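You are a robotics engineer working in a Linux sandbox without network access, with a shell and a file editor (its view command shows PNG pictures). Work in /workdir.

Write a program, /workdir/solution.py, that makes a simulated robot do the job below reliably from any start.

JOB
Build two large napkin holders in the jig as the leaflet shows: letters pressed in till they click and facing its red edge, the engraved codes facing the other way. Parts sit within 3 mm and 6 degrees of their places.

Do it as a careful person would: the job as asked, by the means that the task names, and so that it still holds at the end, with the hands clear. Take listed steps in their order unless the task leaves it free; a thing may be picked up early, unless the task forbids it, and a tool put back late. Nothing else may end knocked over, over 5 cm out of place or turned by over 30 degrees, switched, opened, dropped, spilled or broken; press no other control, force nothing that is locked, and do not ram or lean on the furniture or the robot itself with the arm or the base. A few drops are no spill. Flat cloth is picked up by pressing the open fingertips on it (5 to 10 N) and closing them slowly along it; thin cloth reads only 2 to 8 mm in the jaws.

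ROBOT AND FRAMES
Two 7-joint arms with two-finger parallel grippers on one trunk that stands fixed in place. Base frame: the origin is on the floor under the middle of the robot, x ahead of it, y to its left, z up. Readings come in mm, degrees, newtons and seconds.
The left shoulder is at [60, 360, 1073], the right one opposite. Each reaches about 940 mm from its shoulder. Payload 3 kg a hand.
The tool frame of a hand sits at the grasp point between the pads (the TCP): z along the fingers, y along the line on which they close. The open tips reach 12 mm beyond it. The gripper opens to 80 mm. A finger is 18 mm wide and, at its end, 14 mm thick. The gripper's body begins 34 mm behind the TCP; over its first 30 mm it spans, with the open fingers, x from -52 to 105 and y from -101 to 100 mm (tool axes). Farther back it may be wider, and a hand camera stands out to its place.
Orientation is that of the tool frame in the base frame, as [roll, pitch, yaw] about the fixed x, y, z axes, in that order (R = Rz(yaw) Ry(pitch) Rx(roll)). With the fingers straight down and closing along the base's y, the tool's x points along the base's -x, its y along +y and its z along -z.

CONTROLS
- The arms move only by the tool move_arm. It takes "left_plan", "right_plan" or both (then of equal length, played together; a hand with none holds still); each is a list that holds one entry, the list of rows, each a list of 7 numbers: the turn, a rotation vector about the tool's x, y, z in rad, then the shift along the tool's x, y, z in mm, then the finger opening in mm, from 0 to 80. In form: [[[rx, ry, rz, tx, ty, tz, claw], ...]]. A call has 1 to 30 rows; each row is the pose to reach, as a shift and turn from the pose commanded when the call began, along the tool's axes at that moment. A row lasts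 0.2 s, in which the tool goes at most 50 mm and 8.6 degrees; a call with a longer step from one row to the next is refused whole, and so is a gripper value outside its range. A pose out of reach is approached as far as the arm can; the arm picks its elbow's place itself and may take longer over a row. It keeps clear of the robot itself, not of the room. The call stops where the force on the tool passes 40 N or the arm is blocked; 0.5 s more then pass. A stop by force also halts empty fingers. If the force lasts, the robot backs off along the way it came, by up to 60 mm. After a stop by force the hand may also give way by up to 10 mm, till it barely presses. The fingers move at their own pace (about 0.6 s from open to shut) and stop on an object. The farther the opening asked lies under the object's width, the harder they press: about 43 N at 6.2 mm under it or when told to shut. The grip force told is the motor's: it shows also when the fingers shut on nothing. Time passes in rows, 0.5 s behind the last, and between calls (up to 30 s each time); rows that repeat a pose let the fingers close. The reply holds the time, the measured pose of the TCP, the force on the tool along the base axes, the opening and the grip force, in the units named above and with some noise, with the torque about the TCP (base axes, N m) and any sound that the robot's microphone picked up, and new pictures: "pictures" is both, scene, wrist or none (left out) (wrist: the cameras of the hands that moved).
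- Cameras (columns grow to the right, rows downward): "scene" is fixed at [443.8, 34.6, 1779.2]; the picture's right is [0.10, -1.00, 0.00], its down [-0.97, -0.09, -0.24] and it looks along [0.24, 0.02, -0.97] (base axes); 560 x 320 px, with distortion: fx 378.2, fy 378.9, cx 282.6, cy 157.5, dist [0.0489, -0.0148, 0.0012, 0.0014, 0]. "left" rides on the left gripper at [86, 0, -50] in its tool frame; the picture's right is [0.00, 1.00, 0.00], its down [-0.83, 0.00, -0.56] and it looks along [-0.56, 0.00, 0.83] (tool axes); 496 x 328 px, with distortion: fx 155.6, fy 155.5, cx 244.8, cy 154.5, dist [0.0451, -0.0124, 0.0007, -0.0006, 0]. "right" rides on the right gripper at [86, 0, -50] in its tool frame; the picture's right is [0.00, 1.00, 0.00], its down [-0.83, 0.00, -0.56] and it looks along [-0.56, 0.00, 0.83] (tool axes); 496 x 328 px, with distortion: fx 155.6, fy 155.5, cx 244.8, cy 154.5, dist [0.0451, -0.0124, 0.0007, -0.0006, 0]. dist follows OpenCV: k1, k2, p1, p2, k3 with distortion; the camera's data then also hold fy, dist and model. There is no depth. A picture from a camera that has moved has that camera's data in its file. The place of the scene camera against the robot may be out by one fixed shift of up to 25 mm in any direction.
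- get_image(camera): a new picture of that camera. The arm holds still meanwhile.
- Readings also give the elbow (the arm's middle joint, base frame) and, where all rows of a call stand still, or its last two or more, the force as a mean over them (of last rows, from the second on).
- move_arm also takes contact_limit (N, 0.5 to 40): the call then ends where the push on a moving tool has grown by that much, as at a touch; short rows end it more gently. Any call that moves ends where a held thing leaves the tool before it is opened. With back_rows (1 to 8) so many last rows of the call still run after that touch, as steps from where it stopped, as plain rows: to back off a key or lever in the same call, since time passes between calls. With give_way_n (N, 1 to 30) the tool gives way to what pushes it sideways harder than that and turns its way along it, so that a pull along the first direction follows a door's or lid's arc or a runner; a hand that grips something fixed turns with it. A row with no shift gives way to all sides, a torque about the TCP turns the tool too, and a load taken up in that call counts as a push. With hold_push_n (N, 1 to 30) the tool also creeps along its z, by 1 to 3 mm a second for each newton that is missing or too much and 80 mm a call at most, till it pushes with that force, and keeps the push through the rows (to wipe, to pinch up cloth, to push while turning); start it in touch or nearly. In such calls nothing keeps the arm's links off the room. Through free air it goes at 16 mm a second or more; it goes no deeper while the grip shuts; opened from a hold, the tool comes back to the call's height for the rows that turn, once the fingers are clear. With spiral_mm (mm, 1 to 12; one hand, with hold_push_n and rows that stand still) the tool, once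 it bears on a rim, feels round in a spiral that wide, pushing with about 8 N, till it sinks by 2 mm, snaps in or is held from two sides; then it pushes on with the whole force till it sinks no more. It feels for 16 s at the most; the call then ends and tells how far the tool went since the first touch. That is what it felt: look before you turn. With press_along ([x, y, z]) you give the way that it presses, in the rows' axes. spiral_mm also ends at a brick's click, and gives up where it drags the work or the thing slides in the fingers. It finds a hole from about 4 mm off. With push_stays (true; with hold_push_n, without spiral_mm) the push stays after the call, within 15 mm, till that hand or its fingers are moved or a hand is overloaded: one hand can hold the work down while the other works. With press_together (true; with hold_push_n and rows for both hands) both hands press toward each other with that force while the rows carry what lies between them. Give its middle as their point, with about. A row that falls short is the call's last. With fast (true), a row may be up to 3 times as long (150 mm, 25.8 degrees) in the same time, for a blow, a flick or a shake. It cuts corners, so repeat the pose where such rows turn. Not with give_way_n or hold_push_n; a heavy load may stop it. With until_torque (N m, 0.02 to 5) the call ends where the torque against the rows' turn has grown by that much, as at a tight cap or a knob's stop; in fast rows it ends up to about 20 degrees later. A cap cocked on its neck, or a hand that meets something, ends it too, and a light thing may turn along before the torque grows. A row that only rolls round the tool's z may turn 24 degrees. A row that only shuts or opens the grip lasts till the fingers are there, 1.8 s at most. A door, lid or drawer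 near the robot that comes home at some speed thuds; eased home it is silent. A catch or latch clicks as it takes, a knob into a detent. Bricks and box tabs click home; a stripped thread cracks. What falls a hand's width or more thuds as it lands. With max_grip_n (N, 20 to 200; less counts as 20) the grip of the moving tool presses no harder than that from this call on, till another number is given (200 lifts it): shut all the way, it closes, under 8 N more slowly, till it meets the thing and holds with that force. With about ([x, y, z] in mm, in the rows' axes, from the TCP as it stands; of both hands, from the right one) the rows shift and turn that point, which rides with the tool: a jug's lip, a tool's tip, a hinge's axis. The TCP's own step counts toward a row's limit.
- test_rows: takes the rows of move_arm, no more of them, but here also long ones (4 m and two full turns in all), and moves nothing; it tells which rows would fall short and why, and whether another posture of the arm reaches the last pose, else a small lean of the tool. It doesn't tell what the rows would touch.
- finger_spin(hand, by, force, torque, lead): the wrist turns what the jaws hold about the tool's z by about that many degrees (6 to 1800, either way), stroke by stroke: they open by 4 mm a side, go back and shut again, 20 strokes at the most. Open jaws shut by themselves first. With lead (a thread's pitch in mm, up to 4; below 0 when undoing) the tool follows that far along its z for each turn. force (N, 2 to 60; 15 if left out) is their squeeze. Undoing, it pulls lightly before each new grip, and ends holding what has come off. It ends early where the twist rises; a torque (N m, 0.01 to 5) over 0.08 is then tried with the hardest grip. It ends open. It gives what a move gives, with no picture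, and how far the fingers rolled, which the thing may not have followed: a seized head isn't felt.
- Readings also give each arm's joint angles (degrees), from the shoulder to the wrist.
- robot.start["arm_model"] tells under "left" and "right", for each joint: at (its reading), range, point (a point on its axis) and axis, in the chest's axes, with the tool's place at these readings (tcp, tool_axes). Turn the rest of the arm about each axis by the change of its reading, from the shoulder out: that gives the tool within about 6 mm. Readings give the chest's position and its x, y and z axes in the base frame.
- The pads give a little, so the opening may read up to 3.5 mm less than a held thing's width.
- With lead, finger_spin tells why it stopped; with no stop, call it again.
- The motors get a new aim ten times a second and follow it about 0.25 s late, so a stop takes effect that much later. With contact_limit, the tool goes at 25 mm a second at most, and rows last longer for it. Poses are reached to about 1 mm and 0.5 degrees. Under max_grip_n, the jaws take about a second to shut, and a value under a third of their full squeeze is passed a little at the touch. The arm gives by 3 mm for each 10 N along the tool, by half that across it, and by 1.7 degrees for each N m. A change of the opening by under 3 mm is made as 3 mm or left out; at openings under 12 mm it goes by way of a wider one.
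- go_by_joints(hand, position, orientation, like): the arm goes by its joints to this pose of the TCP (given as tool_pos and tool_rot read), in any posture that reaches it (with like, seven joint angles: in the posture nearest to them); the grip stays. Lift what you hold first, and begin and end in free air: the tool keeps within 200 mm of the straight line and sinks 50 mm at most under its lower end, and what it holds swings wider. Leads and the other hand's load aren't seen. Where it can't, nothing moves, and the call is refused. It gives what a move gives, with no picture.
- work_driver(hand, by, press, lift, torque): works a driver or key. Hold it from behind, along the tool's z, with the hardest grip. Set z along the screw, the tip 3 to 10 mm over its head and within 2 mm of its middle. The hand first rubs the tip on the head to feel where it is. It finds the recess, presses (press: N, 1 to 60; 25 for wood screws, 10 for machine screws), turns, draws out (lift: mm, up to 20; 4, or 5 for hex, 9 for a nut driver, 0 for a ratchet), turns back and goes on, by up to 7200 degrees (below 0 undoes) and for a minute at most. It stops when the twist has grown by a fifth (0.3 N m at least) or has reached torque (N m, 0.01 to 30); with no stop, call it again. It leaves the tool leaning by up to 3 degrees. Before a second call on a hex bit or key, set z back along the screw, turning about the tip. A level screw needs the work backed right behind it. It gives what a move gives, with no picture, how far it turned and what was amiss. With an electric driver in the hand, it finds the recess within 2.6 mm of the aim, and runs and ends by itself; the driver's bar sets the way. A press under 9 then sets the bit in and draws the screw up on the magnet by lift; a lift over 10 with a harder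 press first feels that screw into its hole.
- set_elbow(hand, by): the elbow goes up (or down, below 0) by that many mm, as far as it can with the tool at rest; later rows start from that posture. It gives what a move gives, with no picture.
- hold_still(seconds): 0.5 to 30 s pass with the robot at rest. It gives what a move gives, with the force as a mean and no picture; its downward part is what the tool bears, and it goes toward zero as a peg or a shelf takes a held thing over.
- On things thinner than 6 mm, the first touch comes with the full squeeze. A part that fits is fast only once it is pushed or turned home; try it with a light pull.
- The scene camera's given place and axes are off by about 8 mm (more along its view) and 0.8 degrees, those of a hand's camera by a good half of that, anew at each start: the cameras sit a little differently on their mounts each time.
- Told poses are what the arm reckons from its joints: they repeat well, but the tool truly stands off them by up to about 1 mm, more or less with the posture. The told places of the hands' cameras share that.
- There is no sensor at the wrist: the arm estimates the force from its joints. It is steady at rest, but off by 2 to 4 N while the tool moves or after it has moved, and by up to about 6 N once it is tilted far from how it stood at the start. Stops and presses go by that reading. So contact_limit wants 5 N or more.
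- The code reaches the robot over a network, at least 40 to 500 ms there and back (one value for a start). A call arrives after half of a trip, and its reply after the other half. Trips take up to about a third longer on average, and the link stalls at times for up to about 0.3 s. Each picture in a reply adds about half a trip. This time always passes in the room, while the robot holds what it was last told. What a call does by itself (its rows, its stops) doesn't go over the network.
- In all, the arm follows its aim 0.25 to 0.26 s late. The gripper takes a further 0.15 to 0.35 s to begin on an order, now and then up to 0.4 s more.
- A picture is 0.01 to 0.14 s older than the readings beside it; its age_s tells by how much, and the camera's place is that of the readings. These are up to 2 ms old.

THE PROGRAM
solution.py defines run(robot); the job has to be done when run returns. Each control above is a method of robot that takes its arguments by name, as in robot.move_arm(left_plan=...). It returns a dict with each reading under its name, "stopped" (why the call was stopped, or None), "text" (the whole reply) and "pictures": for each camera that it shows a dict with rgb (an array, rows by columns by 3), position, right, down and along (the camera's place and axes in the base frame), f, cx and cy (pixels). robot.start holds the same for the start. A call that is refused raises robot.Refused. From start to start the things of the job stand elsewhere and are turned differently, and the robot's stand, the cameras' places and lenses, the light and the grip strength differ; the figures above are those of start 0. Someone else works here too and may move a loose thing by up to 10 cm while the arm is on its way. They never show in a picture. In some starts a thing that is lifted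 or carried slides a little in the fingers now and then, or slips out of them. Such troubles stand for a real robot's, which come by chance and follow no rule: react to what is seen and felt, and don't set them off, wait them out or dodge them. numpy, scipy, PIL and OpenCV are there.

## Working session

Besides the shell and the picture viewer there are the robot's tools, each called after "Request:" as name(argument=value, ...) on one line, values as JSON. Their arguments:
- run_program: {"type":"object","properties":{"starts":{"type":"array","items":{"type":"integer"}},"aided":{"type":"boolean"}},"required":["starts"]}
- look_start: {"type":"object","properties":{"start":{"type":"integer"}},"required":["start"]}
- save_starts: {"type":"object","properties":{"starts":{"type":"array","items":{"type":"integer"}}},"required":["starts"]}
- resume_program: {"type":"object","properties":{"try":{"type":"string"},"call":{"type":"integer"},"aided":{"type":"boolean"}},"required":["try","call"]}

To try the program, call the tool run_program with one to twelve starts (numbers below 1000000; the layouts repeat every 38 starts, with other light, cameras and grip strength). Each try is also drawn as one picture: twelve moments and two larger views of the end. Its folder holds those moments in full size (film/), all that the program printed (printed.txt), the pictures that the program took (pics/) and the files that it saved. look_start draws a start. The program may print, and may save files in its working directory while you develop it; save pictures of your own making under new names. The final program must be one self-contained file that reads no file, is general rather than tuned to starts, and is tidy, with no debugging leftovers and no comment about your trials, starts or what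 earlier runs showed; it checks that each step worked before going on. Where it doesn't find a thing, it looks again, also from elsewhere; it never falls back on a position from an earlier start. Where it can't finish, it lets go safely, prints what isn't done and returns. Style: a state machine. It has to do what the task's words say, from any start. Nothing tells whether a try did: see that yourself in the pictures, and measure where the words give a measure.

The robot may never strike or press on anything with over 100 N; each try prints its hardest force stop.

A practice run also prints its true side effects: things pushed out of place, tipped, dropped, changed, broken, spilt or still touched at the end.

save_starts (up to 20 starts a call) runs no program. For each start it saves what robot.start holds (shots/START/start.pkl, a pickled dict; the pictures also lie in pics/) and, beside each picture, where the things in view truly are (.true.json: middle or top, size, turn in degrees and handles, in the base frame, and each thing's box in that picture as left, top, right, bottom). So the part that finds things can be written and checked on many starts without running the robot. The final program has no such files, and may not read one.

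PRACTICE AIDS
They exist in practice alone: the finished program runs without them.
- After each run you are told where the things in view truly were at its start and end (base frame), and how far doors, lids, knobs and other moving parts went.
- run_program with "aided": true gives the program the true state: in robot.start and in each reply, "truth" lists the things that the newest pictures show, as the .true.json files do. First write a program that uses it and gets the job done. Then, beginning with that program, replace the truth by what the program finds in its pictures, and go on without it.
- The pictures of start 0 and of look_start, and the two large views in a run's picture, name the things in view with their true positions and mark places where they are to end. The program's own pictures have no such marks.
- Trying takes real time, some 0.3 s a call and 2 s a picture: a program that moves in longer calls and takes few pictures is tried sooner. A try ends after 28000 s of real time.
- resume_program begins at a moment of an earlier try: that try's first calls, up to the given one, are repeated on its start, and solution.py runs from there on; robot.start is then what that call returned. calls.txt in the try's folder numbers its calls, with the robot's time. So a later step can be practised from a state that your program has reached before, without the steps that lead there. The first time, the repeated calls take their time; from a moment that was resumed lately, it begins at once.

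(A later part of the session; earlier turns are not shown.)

```bash
cd /workdir; ls; ls src dev runs; wc -l src/*; cat src/1_geometry.py
```

```text
__pycache__
dev
pics
runs
shots
solution.py
src
start0
v
dev:
ba.py
base.py
cam.py
chars_mean.pkl
d36.py
dbg.py
e1.py
e2.py
e3.py
e4.py
e5.py
e6.py
e7.py
e8.py
e9.py
kin.py
lib.py
log36.pkl
mk.sh
plate_mean.npy
reach.py
shapes.py
sheet.py
t1.py
t2.py
trace.py
x36.npy

runs:
003_start4
004_start33
005_start36
006_start36
007_start36
008_start36
009_start36
010_start36
011_start36
012_start36
013_start36
014_start36
015_start17
015_start36
016_start17
016_start36
016_start5
017_start36

src:
1_geometry.py
2_vision.py
3_arm.py
4_job.py
  153 src/1_geometry.py
  206 src/2_vision.py
  140 src/3_arm.py
  176 src/4_job.py
  675 total
"""Builds two napkin holders in the jig, each kit with the arm on its side.

Lengths are in mm and angles in degrees. Poses are 4 x 4 matrices. The frame of a part has u to
the right and v upward as one reads it, and w out of its face, in which the origin lies. The
jig's frame has u to the right, v away from the red edge and w up from the pockets' floor.
"""
import cv2
import numpy as np
from scipy.ndimage import gaussian_filter1d, map_coordinates
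from scipy.spatial.transform import Rotation


# ---------------------------------------------------------------- poses

def shift(x=0.0, y=0.0, z=0.0):
    pose = np.eye(4)
    pose[:3, 3] = x, y, z
    return pose


def turn(axes, degrees):
    pose = np.eye(4)
    pose[:3, :3] = Rotation.from_euler(axes, degrees, degrees=True).as_matrix()
    return pose


def from_vector(vector):
    """The pose of a rotation vector in degrees followed by a shift."""
    pose = shift(*vector[3:6])
    pose[:3, :3] = cv2.Rodrigues(np.radians(vector[:3]))[0]
    return pose


def to_vector(pose):
    return np.r_[Rotation.from_matrix(pose[:3, :3]).as_rotvec(degrees=True), pose[:3, 3]]


inv = np.linalg.inv


def apply(pose, points):
    return np.asarray(points, float) @ pose[:3, :3].T + pose[:3, 3]


def gap(a, b):
    """Distance and angle between two poses."""
    vector = to_vector(inv(a) @ b)
    return np.linalg.norm(vector[3:]), np.linalg.norm(vector[:3])


def raised(pose, by):
    return shift(z=by) @ pose


def at_height(pose, z):
    return raised(pose, z - pose[2, 3])


def heading(pose):
    return np.degrees(np.arctan2(pose[1, 0], pose[0, 0]))


def levelled(pose):
    return shift(*pose[:3, 3]) @ turn('z', heading(pose))


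# ---------------------------------------------------------------- the parts

def box(u, v, width, height):
    """A rectangle, clockwise."""
    return [(u + a * width / 2, v + b * height / 2) for a, b in ((-1, 1), (1, 1), (1, -1), (-1, -1))]


def oval(u, v, half_width, half_height):
    """An ellipse, counter-clockwise."""
    return [(u + half_width * np.cos(a), v + half_height * np.sin(a)) for a in np.arange(12) * np.pi / 6]


def mirrored(half):
    """A clockwise outline from its right half."""
    return list(half) + [(-u, v) for u, v in reversed(half)]


class Shape:
    """A flat face: bright inside its clockwise outlines and dark inside the others.

    `channel` names the colour that it is bright in. With `bright_walls` its sides have that
    colour too, so that only the edges which face away from a camera tell where it is.
    """

    def __init__(self, outlines, step, holes=(), margin=4.0, channel='wood', bright_walls=False):
        self.outlines = [np.array(outline, float) for outline in outlines]
        self.holes = np.array([(u, v, 0.0) for u, v in holes]).reshape(-1, 3)
        self.half = np.abs(np.vstack(self.outlines)).max(0)
        self.margin, self.channel, self.bright_walls = margin, channel, bright_walls
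        points, tangents = [], []
        for outline in self.outlines:
            for a, b in zip(outline, np.roll(outline, -1, 0)):
                length = np.linalg.norm(b - a)
                inset = 0.8 if length > 5 else 0.0
                count = max(1, round((length - 2 * inset) / step))
                for t in inset + (np.arange(count) + 0.5) / count * (length - 2 * inset):
                    points.append([*(a + (b - a) * t / length), 0.0])
                    tangents.append([*((b - a) / length), 0.0])
        self.points, self.tangents = np.array(points), np.array(tangents)

    def template(self, scale, angle):
        """The face as drawn at so many pixels a mm, and the mask of it and its margin."""
        outlines = [o @ turn('z', angle)[:2, :2].T * (scale, -scale) for o in self.outlines]
        half = np.ceil(np.abs(np.vstack(outlines)).max(0) + self.margin * scale).astype(int)
        size = 4 * (2 * half + 1)
        face = np.zeros(size[::-1], np.uint8)
        cv2.fillPoly(face, [np.round(4 * (o + half) + 1.5).astype(np.int32) for o in outlines], 255)
        face = cv2.resize(face, None, fx=0.25, fy=0.25, interpolation=cv2.INTER_AREA)
        mask = np.zeros_like(face)
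        hull = cv2.convexHull(np.round(np.vstack(outlines) + half).astype(np.int32))
        cv2.fillPoly(mask, [hull], 1)
        cv2.polylines(mask, [hull], True, 1, max(1, round(2 * self.margin * scale)))
        return face.astype(np.float32) / 255, mask.astype(np.float32)


THICKNESS = 5.5                 # plates and characters
PIN_LENGTH = 4.5
FOOT_THICKNESS, FOOT_WIDTH = 9.0, 58.0
SLOT_U, SLOT_V = 42.0, 22.3
PLATE_TOP, SHOULDER, TAB_END = 55.9, -47.4, -55.9
POCKET_U, FENCE_HEIGHT = 95.0, 5.0

PLATE_OUTLINE = mirrored([(63, PLATE_TOP), (69, 54.3), (73.4, 49.9), (75, 43.9), (75, SHOULDER),
                          (55.5, SHOULDER), (55.5, TAB_END), (28.5, TAB_END), (28.5, SHOULDER)])
DRILLED = Shape([PLATE_OUTLINE], 3.0, holes=[
    (-35.75, 49.1), (-5.9, 0.25), (1.85, 49.1), (36.8, 0.15), (-26.15, -9.3),
    (-20.15, -32.45), (-8.75, -8.85), (4.2, -31.65), (18.85, -9.3), (24.85, -32.45)])
ENGRAVED = Shape([PLATE_OUTLINE], 3.0)
FOOT = Shape([box(0, 0, 150, FOOT_WIDTH)] + [
    box(a * SLOT_U, b * SLOT_V, 27.2, 5.6)[::-1] for a in (-1, 1) for b in (-1, 1)], 2.5)
FENCES = Shape([fence for a in (-1, 1) for b in (-1, 1) for fence in (
    box(a * 63.6, b * 33.5, 23.4, 6.4), box(a * 79.7, b * 24.5, 6.2, 24.6))], 2.5, bright_walls=True)
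RED_EDGE = Shape([box(0, 0, 378, 11.6)], 4.0, margin=8.0, channel='red')
LETTER_K = Shape([[(-17.3, 26.2), (-4.9, 26.2), (-4.9, 7.2), (4.1, 26.2), (17.0, 26.2), (5.4, 2.6),
                   (17.3, -26.3), (4.1, -26.3), (-3.0, -8.0), (-4.9, -11.8), (-4.9, -26.3),
                   (-17.3, -26.3)]], 1.2)
LETTER_N = Shape([[(-19.3, 26.2), (-3.8, 26.2), (5.3, -1.5), (5.3, 26.2), (19.3, 26.2), (19.3, -26.2),
                   (3.8, -26.2), (-5.3, 1.5), (-5.3, -26.2), (-19.3, -26.2)]], 1.2)
DIGIT_5 = Shape([[(-10.0, 13.85), (9.0, 13.85), (9.0, 9.3), (-3.75, 9.3), (-3.75, 3.3), (-1.1, 4.0),
                  (1.8, 4.1), (5.3, 3.4), (8.2, 1.2), (9.8, -1.9), (10.1, -4.9), (9.7, -8.0),
                  (7.6, -11.3), (4.3, -13.3), (0.3, -13.9), (-4.0, -13.3), (-7.1, -11.6), (-9.2, -8.9),
                  (-9.8, -6.0), (-4.2, -5.9), (-2.6, -8.2), (0.1, -9.3), (2.8, -8.0), (4.2, -4.8),
                  (2.9, -1.6), (0.4, -0.5), (-2.2, -1.2), (-4.1, -2.8), (-10.0, -2.8)]], 1.0)
DIGIT_8 = Shape([mirrored([(1.5, 13.85), (4.15, 13.35), (7.4, 11.45), (9.3, 8.7), (9.65, 5.6), (8.9, 3.05),
                           (7.1, 0.7), (9.2, -1.85), (10.2, -5.45), (9.45, -8.9), (7.4, -11.65),
                           (4.3, -13.35), (1.5, -13.85)]),
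                 oval(0, 5.9, 3.55, 3.3), oval(0, -5.2, 3.85, 4.05)], 1.0)
```

```bash
cd /workdir; cat src/2_vision.py src/3_arm.py
```

```text
# ---------------------------------------------------------------- vision

class View:
    """A picture with its camera. `mount` corrects the camera's told place, in its own axes."""

    def __init__(self, picture, mount=np.eye(4), tool=None, opening=80.0):
        axes = np.array([picture['right'], picture['down'], picture['along']], float).T
        self.told = shift(*picture['position'])
        self.told[:3, :3] = Rotation.from_matrix(axes).as_matrix()
        self.mount, self.tool = mount, tool
        self.focal = np.array([picture['f'], picture.get('fy', picture['f'])])
        self.centre = np.array([picture['cx'], picture['cy']])
        self.dist = picture.get('dist', np.zeros(5))
        self.rgb = np.asarray(picture['rgb'], np.float32) / 255
        red, green, blue = np.moveaxis(self.rgb, 2, 0)
        self.light = (red + green) / 2
        self.wood = np.minimum(red, green) - 0.8 * blue
        self.red = red - np.maximum(green, blue)
        self.free = np.zeros(red.shape, np.uint8)
        self.free[2:-2, 2:-2] = 1
        if tool is not None:
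            self._mask_hand(opening)

    def _mask_hand(self, opening):
        def block(*sections):
            points = [(a * x, side * (opening / 2 + y), z) for x, ys, z in sections for y in ys for a in (-1, 1)]
            cv2.fillPoly(self.free, [cv2.convexHull(np.round(self.project(apply(self.tool, points))).astype(np.int32))], 0)

        for side in (-1, 1):
            block((9.5, (0, 14.5), 12), (9.5, (0, 14.5), -9))
            block((9.5, (7, 14.5), -9), (12, (12, 31), -36))
        self.free[int(self.project(apply(self.tool, (34, 0, -34)))[1]):] = 0

    @property
    def pose(self):
        return self.told @ self.mount

    def project(self, points, pose=None):
        """Pixels of points in the base frame; those out of sight land far outside the picture."""
        pose = self.pose if pose is None else pose
        q = (points - pose[:3, 3]) @ pose[:3, :3]
        depth = np.maximum(q[..., 2], 1.0)
        x, y = q[..., 0] / depth, q[..., 1] / depth
        k1, k2, p1, p2 = self.dist[:4]
        r = np.minimum(x * x + y * y, 4.0)
        radial = 1 + k1 * r + k2 * r * r
        pixels = np.stack([x * radial + 2 * p1 * x * y + p2 * (r + 2 * x * x),
                           y * radial + p1 * (r + 2 * y * y) + 2 * p2 * x * y], -1) * self.focal + self.centre
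        return np.where(((q[..., 2] > 1) & (r < 4))[..., None], pixels, -1e3)

    def sees(self, pixels):
        return map_coordinates(self.free, [pixels[..., 1], pixels[..., 0]], order=0) > 0

    def flatten(self, channel, plane, half, scale):
        """A channel as it lies on a plane, v upward, and where it is seen."""
        n = np.round(np.array(half) * scale).astype(int)
        u, v = np.meshgrid(np.arange(-n[0], n[0] + 1) / scale, np.arange(n[1], -n[1] - 1, -1) / scale)
        pixels = self.project(apply(plane, np.dstack([u, v, 0 * u]))).astype(np.float32)
        return cv2.remap(channel, pixels, None, cv2.INTER_LINEAR), cv2.remap(self.free, pixels, None, cv2.INTER_NEAREST) > 0

    def search(self, shape, plane, reach, angles=(0,), scale=1.0):
        """Matches of a shape on a plane, within reach of its origin: (score, pose), best first."""
        image, seen = self.flatten(getattr(self, shape.channel), plane, [reach + np.hypot(*shape.half) + shape.margin + 2] * 2, scale)
        seen = seen.astype(np.float32)
        image = image * seen
        middle = np.array(image.shape) // 2
        n = int(reach * scale)
        window = np.s_[middle[0] - n:middle[0] + n + 1, middle[1] - n:middle[1] + n + 1]
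        scores = []
        for angle in angles:
            face, mask = shape.template(scale, angle)
            face = cv2.GaussianBlur(face, (0, 0), 0.7) * mask
            count, t, tt, i, ii, it = (cv2.filter2D(a, -1, b)[window].astype(float) for a, b in (
                (seen, mask), (seen, face), (seen, face * face), (image, mask), (image * image, mask), (image, face)))
            count = np.maximum(count, 1)
            spread = np.maximum(tt - t * t / count, 0.02 * count) * (np.maximum(ii - i * i / count, 0) + 0.01 ** 2 * count)
            scores.append((it - t * i / count) / np.sqrt(spread) * np.minimum(1, count / mask.sum() / 0.8))
        best, which = np.max(scores, 0), np.argmax(scores, 0)
        matches = []
        for _ in range(4):
            row, column = np.unravel_index(best.argmax(), best.shape)
            matches.append((best[row, column], plane @ shift((column - n) / scale, (n - row) / scale) @ turn('z', angles[which[row, column]])))
            cv2.circle(best, (int(column), int(row)), int(shape.half.min() * scale), -1.0, -1)
        return matches

    def edges(self, shape, pose, reach, chosen):
        """Where the outline's points are seen: (points, pixels, normals, weights) and how many were sought."""
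        points = shape.points[chosen]
        pixels = self.project(apply(pose, points))
        along = self.project(apply(pose, points + 0.5 * shape.tangents[chosen])) - pixels
        along /= np.linalg.norm(along, axis=1, keepdims=True) + 1e-9
        normals = np.c_[along[:, 1], -along[:, 0]]
        offsets = np.arange(-reach - 1.5, reach + 1.51, 0.25)
        rays = pixels[:, None] + offsets[None, :, None] * normals[:, None]
        visible = self.sees(pixels) & self.sees(pixels - 2 * normals) & self.sees(pixels + normals)
        if shape.bright_walls:
            visible &= np.cross(shape.tangents[chosen], apply(inv(pose), self.pose[:3, 3]) - points)[:, 2] < 5
        image = getattr(self, shape.channel)
        profile = np.mean([map_coordinates(image, np.moveaxis((rays + d * along[:, None])[..., ::-1], 2, 0), order=1, mode='nearest')
                           for d in (-0.7, 0, 0.7)], 0)
        fall = -4 * gaussian_filter1d(profile, 2.2, axis=1, order=1, mode='nearest')
        peak = 6 + (fall * np.exp(-0.5 * (offsets / (1.2 * reach)) ** 2))[:, 6:-6].argmax(1)
        rows = np.arange(len(points))
        for _ in range(2):
            peak += np.sign(fall[rows, peak + 1] - fall[rows, peak - 1]).astype(int) * (
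                np.maximum(fall[rows, peak + 1], fall[rows, peak - 1]) > fall[rows, peak])
        a, b, c = (fall[rows, peak + k] for k in (-1, 0, 1))
        offset = offsets[peak] + 0.125 * (c - a) / np.maximum(2 * b - a - c, 1e-6)
        strong = np.percentile(b[visible], 75) if visible.any() else 1.0
        found = visible & (b >= np.maximum(a, c)) & (b > max(0.012, 0.25 * strong))
        seen = pixels + offset[:, None] * normals
        return (points[found], seen[found], normals[found], np.minimum(b[found] / strong, 1)), visible.sum()

    def spots(self, points, pose, reach):
        """Where dark holes are seen, in the form of `edges`, as two marks each."""
        found, seen = [], []
        for point, pixel in zip(points, self.project(apply(pose, points))):
            radius = 1.6 * self.focal[0] / np.linalg.norm(apply(pose, point) - self.pose[:3, 3])
            n = int(reach + radius + 5)
            if not self.sees(pixel + np.array(box(0, 0, 2 * radius + 5, 2 * radius + 5))).all():
                continue
            corner = np.round(pixel) - n
            patch = cv2.getRectSubPix(self.light, (2 * n + 1, 2 * n + 1), tuple(np.round(pixel)))
            dark = 1 - patch / np.maximum(cv2.morphologyEx(cv2.GaussianBlur(patch, (0, 0), 0.7), cv2.MORPH_CLOSE, np.ones((int(radius + 3) * 2 + 1,) * 2)), 0.02)
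            grid = np.dstack(np.meshgrid(np.arange(2 * n + 1), np.arange(2 * n + 1)))
            smooth = cv2.GaussianBlur(dark, (0, 0), 0.5 * radius)
            at = grid.reshape(-1, 2)[(smooth * (np.linalg.norm(grid - n, axis=2) <= reach + 1)).argmax()]
            depth = dark[at[1], at[0]]
            if depth < 0.2:
                continue
            for _ in range(3):
                weight = np.clip(dark - 0.4 * depth, 0, None) * (np.linalg.norm(grid - at, axis=2) < radius + 2)
                at = (weight[..., None] * grid).sum((0, 1)) / weight.sum()
            found += [point] * 2
            seen += [corner + at] * 2
        return (np.reshape(found, (-1, 3)), np.reshape(seen, (-1, 2)), np.tile(np.eye(2), (len(found) // 2, 1)), np.full(len(found), 6.0))

    def misses(self, marks, pose, camera=None):
        points, pixels, normals, _ = marks
        return ((pixels - self.project(apply(pose, points), camera)) * normals).sum(1)


def solve(misses, weights, start, spread, scale):
    """Robust least squares. `spread` is how far each unknown may be expected to lie from zero."""
    x, spread = np.array(start, float), np.asarray(spread, float)
    for _ in range(4):
        r = misses(x)
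        slopes = np.array([(misses(x + step) - r) * 100 for step in np.eye(len(x)) / 100]).T
        w = weights / (1 + (r / scale) ** 2) ** 2 / 0.3 ** 2
        x -= np.linalg.solve(slopes.T @ (w[:, None] * slopes) + np.diag(spread ** -2), slopes.T @ (w * r) + x / spread ** 2)
    return x


FLAT = (0.02, 0.02, 10, 10, 10, 0.02)           # spreads: turns about and shifts along u, v, w
LYING = (0.15, 0.15, 10, 10, 10, 0.5)
FREE = (3, 3, 10, 10, 10, 4)


class Fit:
    """The pose of a shape from its edges and holes in views, and the share of them that agree."""

    def __init__(self, shape, views, guess, spread=LYING, reach=4.0, where=None, holes=None):
        chosen = np.ones(len(shape.points), bool) if where is None else where(shape.points, shape.tangents)
        holes = shape.holes if holes is None else holes
        x = np.zeros(7)
        for r in [r for r in (10.0, 6.0, 4.0, 2.5) if r <= reach] + [1.5, 1.5]:
            pose = guess @ from_vector(x)
            edges, sought = zip(*(view.edges(shape, pose, r, chosen) for view in views))
            spots = [view.spots(holes if r <= 4 else holes[:0], pose, r) for view in views]
            self.marks = [tuple(np.concatenate(pair) for pair in zip(e, s)) for e, s in zip(edges, spots)]
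            is_edge = np.concatenate([np.r_[np.ones(len(e[0])), np.zeros(len(s[0]))] for e, s in zip(edges, spots)])

            def misses(x):
                pose = guess @ from_vector(x)
                return np.concatenate([view.misses(m, pose) for view, m in zip(views, self.marks)]) - x[6] * is_edge

            x = solve(misses, np.concatenate([m[3] for m in self.marks]), x, (*spread, 0.15), 0.5 * r)
        self.pose, self.bloom = guess @ from_vector(x), x[6]
        good = np.abs(misses(x)) < 0.7
        self.share = (good * is_edge).sum() / max(sum(sought), 0.3 * chosen.sum() * len(views), 1)
        self.holes = int((good * (1 - is_edge)).sum()) // 2
        self.scatter = np.median(np.abs(misses(x))) if len(good) else np.inf


def calibrate(sightings):
    """The mount that makes views agree, and the scatter in pixels that is left.

    `sightings` holds (shape, view, fit) of things that lie flat and still. Each view may also be
    a little off by itself, as the arm's told poses are.
    """
    poses = {shape: levelled(fit.pose) for shape, _, fit in sightings}
    views = list(dict.fromkeys(view for _, view, _ in sightings))

    def misses(x):
        mount, *errors = [from_vector(vector) for vector in x[1:].reshape(-1, 6)]
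        things = {shape: pose @ error for (shape, pose), error in zip(poses.items(), errors)}
        cameras = {view: view.told @ error @ mount for view, error in zip(views, errors[len(poses):])}
        return np.concatenate([view.misses(fit.marks[0], things[shape], cameras[view]) for shape, view, fit in sightings]) - x[0]

    spread = (0.5,) + (0.4, 0.4, 0.4, 4, 4, 4) + (0.1, 0.1, 10, 10, 10, 10) * len(poses) + (0.07, 0.07, 0.07, 0.35, 0.35, 0.35) * len(views)
    x = np.zeros(len(spread))
    for scale in (20.0, 0.7):
        x = solve(misses, 0.2 * np.concatenate([fit.marks[0][3] for *_, fit in sightings]), x, spread, scale)
    return from_vector(x[1:7]), np.median(np.abs(misses(x)))


# ---------------------------------------------------------------- the arms

class Failed(Exception):
    """A step did not work."""


AHEAD = turn('z', -90)          # a frame in which v points away from the robot
TRAVEL_HEIGHT = 905.0
LONGEST_STRETCH = 715.0


def by_corner(pose, side):
    """The tool's pose that puts a corner of the fingertips, toward the camera (1) or away from it (-1), at `pose`."""
    return pose @ shift(-9 * side, 0, -12)


def line(start, end, step=45.0, angle=8.0):
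    """Evenly spaced poses after `start`, up to `end`."""
    distance, degrees = gap(start, end)
    count = max(1, int(np.ceil(max(distance / step, degrees / angle))))
    vector = to_vector(inv(start) @ end)
    return [start @ from_vector(vector * k / count) for k in range(1, count + 1)]


class Arm:
    """One arm. `aim` is the pose last commanded and `pose` the one last measured."""

    def __init__(self, robot, side):
        self.robot, self.side = robot, side
        self.sign = 1 if side == 'left' else -1
        self.shoulder = np.add(robot.start['chest position'], robot.start['arm_model'][side]['point'][0])
        self.mount = np.eye(4)
        self.claw = 80.0
        self.read(robot.start)
        self.aim = self.pose

    def read(self, reply):
        self.pose = shift(*reply[f'{self.side}_tool_pos']) @ turn('xyz', reply[f'{self.side}_tool_rot'])
        self.force = np.array(reply[f'{self.side}_ft_force'])
        self.opening = reply[f'{self.side}_gripper_width']
        self.joints = np.array(reply[f'{self.side}_joint angles'])
        self.stopped, self.text = reply['stopped'], reply['text']

    def hand(self, yaw=0.0, tilt=0.0, lean=0.0):
        """An orientation in a frame with w up. At zero the fingers point down and close along u,
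        with the camera toward v. Yaw turns the camera outward, lean tips the fingers inward and
        tilt tips them toward v."""
        return turn('zyx', (self.sign * yaw, -self.sign * lean, tilt)) @ turn('xz', (180, 90))

    def attitude(self, pose):
        """How far the fingers are swung from straight down, as a rotation vector, and the yaw."""
        axis = np.cross((0, 0, -1), pose[:3, 2])
        swing = axis / (np.linalg.norm(axis) + 1e-12) * np.degrees(np.arccos(np.clip(-pose[2, 2], -1, 1)))
        yaw = self.sign * heading(inv(from_vector(np.r_[swing, 0, 0, 0])) @ pose)
        return np.r_[swing, (yaw + 55) % 360 - 55]

    def stretch(self, pose):
        """The distance from the shoulder to the wrist at this pose."""
        to_wrist = apply(inv(pose), self.shoulder) + (0, 0, 207)
        return np.hypot(to_wrist[2], np.hypot(*to_wrist[:2]) - 88)

    def least_tilt(self, pose_at, start=0.0, limit=LONGEST_STRETCH - 10):
        """The smallest tilt from `start` on at which the arm reaches `pose_at(tilt)`."""
        for tilt in np.arange(start, 70):
            if self.stretch(pose_at(tilt)) <= limit:
                return tilt
        raise Failed(f'the {self.side} arm cannot reach that far')

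    def rows(self, poses, claws):
        vectors = [to_vector(inv(self.aim) @ pose) for pose in poses]
        return [[[float(x) for x in (*np.radians(v[:3]), *v[3:], claw)] for v, claw in zip(vectors, claws)]]

    def play(self, poses, claws=None, **options):
        """Goes through the poses. False if something stopped the arm on the way."""
        claws = [self.claw] * len(poses) if claws is None else claws
        for k in range(0, len(poses), 20):
            part = poses[k:k + 20]
            self.read(self.robot.move_arm(**{f'{self.side}_plan': self.rows(part, claws[k:k + 20])}, **options))
            self.claw = claws[k:k + 20][-1]
            if self.stopped:
                passed = [p for a, b in zip([self.aim] + part, part) for p in line(a, b, 0.2, 0.2)]
                self.aim = min(passed, key=lambda p: sum(gap(p, self.pose)))
                return False
            self.aim = part[-1]
        return True

    def move(self, *targets, step=45.0, angle=8.0):
        """Goes through free air, and checks that it got there."""
        poses = [p for a, b in zip((self.aim,) + targets, targets) for p in line(a, b, step, angle)]
        arrived = self.play(poses + poses[-1:])
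        distance, degrees = gap(self.aim, self.pose)
        if distance > 2.5 or degrees > 1.5:
            self.aim, arrived = self.pose, False
        if not arrived:
            raise Failed(f'the {self.side} arm did not get to its pose ({self.stopped or "out of reach"})')

    def sweep(self, target):
        """Goes straight to the target and turns the way round that the wrist allows."""
        a, b = (np.r_[self.attitude(pose), pose[:3, 3]] for pose in (self.aim, target))
        count = int(max(np.linalg.norm((b - a)[:3]) + abs(b[3] - a[3]), np.linalg.norm((b - a)[4:]) / 5.5) / 8) + 1
        steps = [a + (b - a) * k / count for k in range(1, count)]
        self.move(*[from_vector(np.r_[x[:3], x[4:]]) @ AHEAD @ self.hand(x[3]) for x in steps], target)

    def travel(self, target, height=TRAVEL_HEIGHT):
        """Goes up, across and down."""
        if self.aim[2, 3] < height - 1:
            self.move(at_height(self.aim, height))
        self.sweep(at_height(target, max(height, target[2, 3])))
        if target[2, 3] < height:
            self.move(target)

    def park(self):
        self.travel(shift(430, self.sign * 370, 1000) @ AHEAD @ self.hand(45))

    def feel(self, target, limit=6.0, step=2.0):
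        """Goes toward the target till it touches. True if it did."""
        return not self.play(line(self.aim, target, step, 2.0), contact_limit=limit)

    def settle(self, target):
        """Comes to rest at the target in a fading wobble, which frees the joints of their friction."""
        wobble = [target @ shift(*(2.0 * (1 - k / 12) * np.array([np.cos(2.1 * k), np.sin(2.1 * k), (-1) ** k]))) for k in range(12)]
        self.move(*wobble, target)

    def grip(self, opening, force=200):
        """Opens or shuts the fingers and gives the opening that they came to."""
        self.play([self.aim] * 3, [opening] * 3, max_grip_n=force)
        return self.opening

    def over(self, place, distance=130.0, yaw=0.0, tilt=20.0, lean=0.0):
        """A pose from which the camera sees the place beside the fingers."""
        def pose_at(t):
            return place @ self.hand(yaw, t, lean) @ shift(0.33 * distance - 86, 0, 50 - 0.95 * distance)

        return pose_at(self.least_tilt(pose_at, tilt, LONGEST_STRETCH - 20))

    def look(self):
        picture = self.robot.get_image(camera=self.side)['pictures'][self.side]
        return View(picture, self.mount, self.pose, self.opening)
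```

```bash
cd /workdir; cat src/4_job.py dev/e9.py dev/dbg.py dev/lib.py dev/mk.sh
```

```text
# ---------------------------------------------------------------- the job

UPRIGHT = turn('x', 90)         # a plate that stands with its face toward the red edge


class Kit:
    """The parts and the pocket on one side, with the arm on that side and the other as its helper."""

    def __init__(self, arm, helper, jig):
        self.arm, self.helper, self.jig = arm, helper, jig
        self.out = -arm.sign
        self.pocket = self.place(POCKET_U, 0, 0)

    def place(self, outward, v, w):
        return self.jig @ shift(self.out * outward, v, w)

    def calibrate(self):
        arm = self.arm
        letters = {LETTER_K: self.place(141, -129.5, 12.3), LETTER_N: self.place(69, -129.5, 12.3)}
        sightings = []
        for outward, distance, *angles in CALIBRATION_VIEWS:
            arm.travel(arm.over(self.place(outward, -129.5, 12.3), distance, *angles), 0 if sightings else TRAVEL_HEIGHT)
            view = arm.look()
            for shape, place in letters.items():
                fit = Fit(shape, [view], view.search(shape, place, 20)[0][1], (0.7, 0.7, 10, 10, 10, 5))
                if fit.share > 0.6:
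                    sightings.append((shape, view, fit))
        arm.mount, scatter = calibrate(sightings)
        print('mount', to_vector(arm.mount), scatter, len(sightings))

    def measure_pocket(self):
        arm = self.arm
        views = []
        for distance, *angles in ((150, 0, 30), (130, 90, 10, -10)):
            arm.travel(arm.over(self.pocket @ shift(0, -10), distance, *angles), 860)
            views.append(arm.look())
        top = views[0].search(FENCES, raised(self.pocket, FENCE_HEIGHT), 15, (-2, 0, 2))[0][1]
        fit = Fit(FENCES, views, top, LYING[:5] + (3,))
        self.pocket = raised(levelled(fit.pose), -FENCE_HEIGHT)
        self.jig = self.pocket @ shift(-self.out * POCKET_U)
        print('pocket', desc(self.pocket), fit.share)

    def find(self, shape, place, distance=150.0, height=TRAVEL_HEIGHT, spread=LYING, **angles):
        arm = self.arm
        arm.travel(arm.over(place, distance, **angles), height)
        view = arm.look()
        score, pose = view.search(shape, place, 25, (-10, -5, 0, 5, 10))[0]
        fit = Fit(shape, [view], pose, spread)
        print('find', desc(fit.pose), round(score, 2), round(fit.share, 2), fit.holes)
        return fit.pose

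    def lay_foot(self):
        arm = self.arm
        foot = levelled(self.find(FOOT, self.place(315, -200.5, 14.6), 170, yaw=180, tilt=0))
        arm.grip(0)
        start, end = (by_corner(foot @ shift(0, v, -6) @ arm.hand(180, 10), 1) for v in (34, 22))
        arm.travel(start, 0)
        arm.move(end, step=3)
        say(arm, 'nudged')
        arm.move(raised(start, 25))
        arm.grip(80)
        foot = levelled(self.find(FOOT, foot @ shift(0, -8), 170, 0, yaw=180, tilt=0))
        grasp = by_corner(foot @ shift(self.out * 10, -7, -6) @ arm.hand(90, 3, 20), 1)
        arm.travel(grasp)
        say(arm, 'at foot')
        arm.grip(0)
        say(arm, 'shut')
        held = inv(arm.pose) @ foot @ shift(0, -7)
        arm.move(shift(-15, 0, 30) @ arm.aim)
        fit = Fit(FOOT, [arm.look()], arm.pose @ held, FREE, 10)
        print('held', desc(inv(arm.pose @ held) @ fit.pose), fit.share)
        held = inv(arm.pose) @ fit.pose

        def pose_at(tilt):
            return self.pocket @ shift(0, -29.3) @ turn('x', tilt) @ shift(0, 29, FOOT_THICKNESS) @ inv(held)

        tilt = arm.least_tilt(pose_at, 1)
        arm.travel(raised(pose_at(tilt), 25))
        fit = Fit(FOOT, [arm.look()], arm.pose @ held, FREE, 10)
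        print('held', tilt, desc(inv(arm.pose @ held) @ fit.pose), fit.share)
        held = inv(arm.pose) @ fit.pose
        arm.settle(raised(pose_at(tilt), 10))
        arm.feel(raised(pose_at(tilt), -4))
        say(arm, 'down')
        print('left to go', desc(inv(self.pocket) @ arm.pose @ inv(pose_at(tilt)) @ self.pocket))
        arm.play([raised(arm.pose, 0.5)])
        arm.grip(62)
        arm.move(raised(arm.aim, 30))
        arm.grip(80)
        self.foot = self.find(FOOT, raised(self.pocket, FOOT_THICKNESS), 140, 0, FREE, tilt=25)
        print('foot in pocket', desc(inv(self.pocket) @ self.foot))

    def stand_drilled(self):
        """The helper lifts its drilled plate by a tab and hands it to this kit's arm."""
        arm, giver = self.arm, self.helper
        other = self.other
        plate = levelled(other.find(DRILLED, other.place(315, 22.5, 51.3) @ shift(0, 0), 140, tilt=25))
        tab = plate @ shift(other.out * SLOT_U, SHOULDER - 1.5, -9)

        def pose_at(tilt):
            return tab @ giver.hand(0, tilt) @ shift(-9, 0, -12)

        tilt = giver.least_tilt(pose_at, 0)
        giver.grip(40)
        giver.travel(pose_at(tilt), 880)
        say(giver, f'tab {tilt}')
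        giver.grip(0)
        say(giver, 'shut')
        held = inv(giver.pose) @ plate
        giver.move(raised(giver.aim, 20))
        fit = Fit(DRILLED, [giver.look()], giver.pose @ held, FREE, 6)
        print('held', desc(inv(giver.pose @ held) @ fit.pose), fit.share, fit.holes)
        held = inv(giver.pose) @ fit.pose
        meeting = shift(600, 0, 940) @ AHEAD @ UPRIGHT
        giver.travel(meeting @ inv(held), 920)
        fit = Fit(DRILLED, [giver.look()], giver.pose @ held, FREE, 6)
        print('held', desc(inv(giver.pose @ held) @ fit.pose), fit.share, fit.holes)
        say(giver, 'meeting')
        plate = fit.pose
        grasp = plate @ shift(self.out * 48, PLATE_TOP - 12, -THICKNESS / 2) @ inv(UPRIGHT) @ arm.hand(90, 0, 35)
        arm.grip(30)
        arm.travel(grasp @ shift(0, 0, -50))
        arm.look()
        arm.move(grasp)
        giver.look()
        arm.grip(0)
        say(arm, 'taken'); say(giver)
        giver.grip(40)
        giver.move(giver.aim @ shift(0, 0, -70))
        held = inv(arm.pose) @ plate
        fit = Fit(DRILLED, [giver.look()], arm.pose @ held, FREE, 6)
        print('held', desc(inv(arm.pose @ held) @ fit.pose), fit.share, fit.holes)
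        self.insert(DRILLED, held, -SLOT_V)

    def insert(self, shape, held, v):
        arm, helper = self.arm, self.helper
        helper.park(); helper.grip(80)
        seat = levelled(self.foot) @ shift(0, v - THICKNESS / 2, -SHOULDER) @ UPRIGHT
        arm.travel(raised(seat, 22) @ inv(held), 1010)
        say(arm, 'hover')
        arm.look()
        helper.travel(helper.over(seat @ inv(UPRIGHT) @ shift(-self.out * 20, 0, -10), 200, 0, 60, 15))
        view = helper.look()
        plate, foot = Fit(shape, [view], arm.pose @ held, FREE, 6), Fit(FOOT, [view], self.foot, LYING, 6)
        print('plate', desc(inv(arm.pose @ held) @ plate.pose), plate.share, plate.holes, 'foot', desc(inv(self.foot) @ foot.pose), foot.share)
        error = to_vector(inv(arm.pose @ held) @ self.foot @ inv(foot.pose) @ plate.pose)
        held = held @ from_vector(error * (0, 0, 1, 1, 1, 0))
        arm.settle(raised(seat, 12) @ inv(held))
        F0 = arm.force
        for z in np.arange(10, -12, -1.5):
            arm.play([raised(seat, z) @ inv(held)] * 3)
            print('  ', z, desc(inv(seat) @ arm.pose @ held), arm.force - F0, extra(arm.text))
            if (arm.force - F0)[2] > 25:
                break
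        helper.look()
        arm.move(raised(arm.pose, 0.2))
        arm.grip(20)
        arm.move(arm.aim @ shift(0, 0, -50))
        view = helper.look()
        plate, foot = Fit(shape, [view], seat, FREE, 6), Fit(FOOT, [view], self.foot, LYING, 6)
        print('standing', desc(inv(foot.pose) @ plate.pose), plate.share, plate.holes, foot.share)
        helper.park(); arm.park(); arm.grip(80)


CALIBRATION_VIEWS = [(105, 200, 0, 20), (150, 110, 0, 20), (55, 110, 0, 20), (105, 120, 0, -5), (105, 130, 0, 45),
                     (105, 120, 45, 10), (105, 120, 90, 0, -15), (105, 120, 90, 0, 15), (105, 120, 135, 0),
                     (135, 110, 180, -10), (75, 110, 180, -10)]


def survey(arm):
    arm.travel(shift(560, 60 * arm.sign, 1000) @ AHEAD @ arm.hand(0, 25))
    view = arm.look()
    pose = view.search(RED_EDGE, shift(730, 0, 748) @ AHEAD, 200, (-6, -3, 0, 3, 6), 0.5)[0][1]
    return Fit(RED_EDGE, [view], pose, FLAT).pose @ shift(0, 46.4)
def run(robot):
    try: main(robot)
    finally: save()
def main(robot):
    arms=L,R=Arm(robot,'left'),Arm(robot,'right')
    for a in arms: a.park(); a.grip(80)
    jig=survey(L)
    kits=Kit(L,R,jig),Kit(R,L,jig); kits[0].other,kits[1].other=kits[1],kits[0]
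    for k in kits: k.calibrate(); k.measure_pocket(); k.lay_foot(); k.arm.park()
    for k in kits: k.stand_drilled()
    pickle.dump([(k.arm.mount,k.jig,k.pocket,k.foot) for k in kits],open('state.pkl','wb'))


# ---- debug
import pickle, time
np.set_printoptions(precision=2,suppress=True,linewidth=200)
def desc(p): return np.r_[p[:3,3],Rotation.from_matrix(p[:3,:3]).as_euler('xyz',degrees=True)]
LOG=[]
_look=Arm.look
def look(self):
    reply = self.robot.get_image(camera=self.side)
    LOG.append(dict(side=self.side,cam=dict(reply['pictures'][self.side]),pose=self.pose,w=self.opening,mount=self.mount,truth=reply.get('truth')))
    v=View(reply['pictures'][self.side], self.mount, self.pose, self.opening); v.idx=len(LOG)-1; v.truth=reply.get('truth')
    return v
Arm.look=look
def save(): pickle.dump(LOG,open('log.pkl','wb'))
def extra(text):
    return ' | '.join(l for l in text.split('\n') if l.strip() and not any(l.startswith(k) for k in ('time_s','left_','right_','chest','left joints','right joints')))
def say(a,tag=''):
    print(tag,a.side[0],'aim',desc(a.aim)[:3],'err',a.pose[:3,3]-a.aim[:3,3],'rot',to_vector(a.pose@inv(a.aim))[:3],'F',a.force,'w',a.opening,'q',a.joints.round().astype(int).tolist(),extra(a.text))
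import glob,pickle,json,sys
from PIL import Image, ImageDraw
for f in sorted(glob.glob('/workdir/src/[1-9]_*.py')): exec(compile(open(f).read(),f,'exec'))
np.set_printoptions(precision=2,suppress=True,linewidth=170)
def overlay(view,items,s=3,box_=None,gain=1.3):
    im=Image.fromarray(np.clip(view.rgb*255*gain*(0.75+.25*view.free[...,None]),0,255).astype(np.uint8)); im=im.resize((im.width*s,im.height*s),Image.BICUBIC); d=ImageDraw.Draw(im); allp=[]
    for shape,pose in items:
        for p in view.project(apply(pose,np.vstack([shape.points,shape.holes]))):
            x,y=(p+.5)*s; d.ellipse([x-1,y-1,x+.5,y+.5],fill=(0,255,255))
            if p[0]>-500: allp.append((x,y))
    if box_ is True and allp:
        a=np.array(allp); lo=np.maximum(a.min(0)-20*s,0); hi=np.minimum(a.max(0)+20*s,im.size); im=im.crop((*lo.astype(int),*hi.astype(int)))
    return np.array(im)
def show(rows,f='/workdir/v/a.png'):
    R=[]
    for r in rows:
        H=max(i.shape[0] for i in r); R.append(np.hstack([np.pad(i,((0,H-i.shape[0]),(0,2),(0,0))) for i in r]))
    W=max(i.shape[1] for i in R); Image.fromarray(np.vstack([np.pad(i,((0,2),(0,W-i.shape[1]),(0,0))) for i in R])).save(f)
def desc(p): return np.r_[p[:3,3],Rotation.from_matrix(p[:3,:3]).as_euler('xyz',degrees=True)]
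def loadlog(run):
    d=glob.glob(f'/workdir/runs/{run}*')[0]; return pickle.load(open(d+'/log.pkl','rb'))
def mkview(l,mount=None): return View(l['cam'],l['mount'] if mount is None else mount,l['pose'],l['w'])
def flat(view,plane,half,s,gain=1.4,step=10,pts=None):
    im,_=view.flatten(view.rgb,plane,half,s); im=Image.fromarray(np.clip(im*255*gain,0,255).astype(np.uint8)); d=ImageDraw.Draw(im); cx,cy=im.width//2,im.height//2
    if step:
        for u in range(-int(half[0])//step*step,int(half[0])+1,step):
            for v in range(-int(half[1])//step*step,int(half[1])+1,step):
                r=1.5 if u==0 or v==0 else .6; d.ellipse([cx+u*s-r,cy-v*s-r,cx+u*s+r,cy-v*s+r],fill=(0,255,255))
            if u%(2*step)==0: d.text((cx+u*s,2),str(u),fill=(255,255,0))
        for v in range(-int(half[1])//step*step,int(half[1])+1,step):
            if v%(2*step)==0: d.text((2,cy-v*s),str(v),fill=(255,255,0))
    if pts is not None:
        for p in pts: d.ellipse([cx+p[0]*s-.8,cy-p[1]*s-.8,cx+p[0]*s+.8,cy-p[1]*s+.8],fill=(255,0,255))
    return np.array(im)
#!/bin/bash
# mk.sh N file : solution.py from src/1..N + debug + file
cd /workdir; cat src/[1-$1]_*.py dev/dbg.py "${@:2}" > solution.py; python3 -m py_compile solution.py && echo ok
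```

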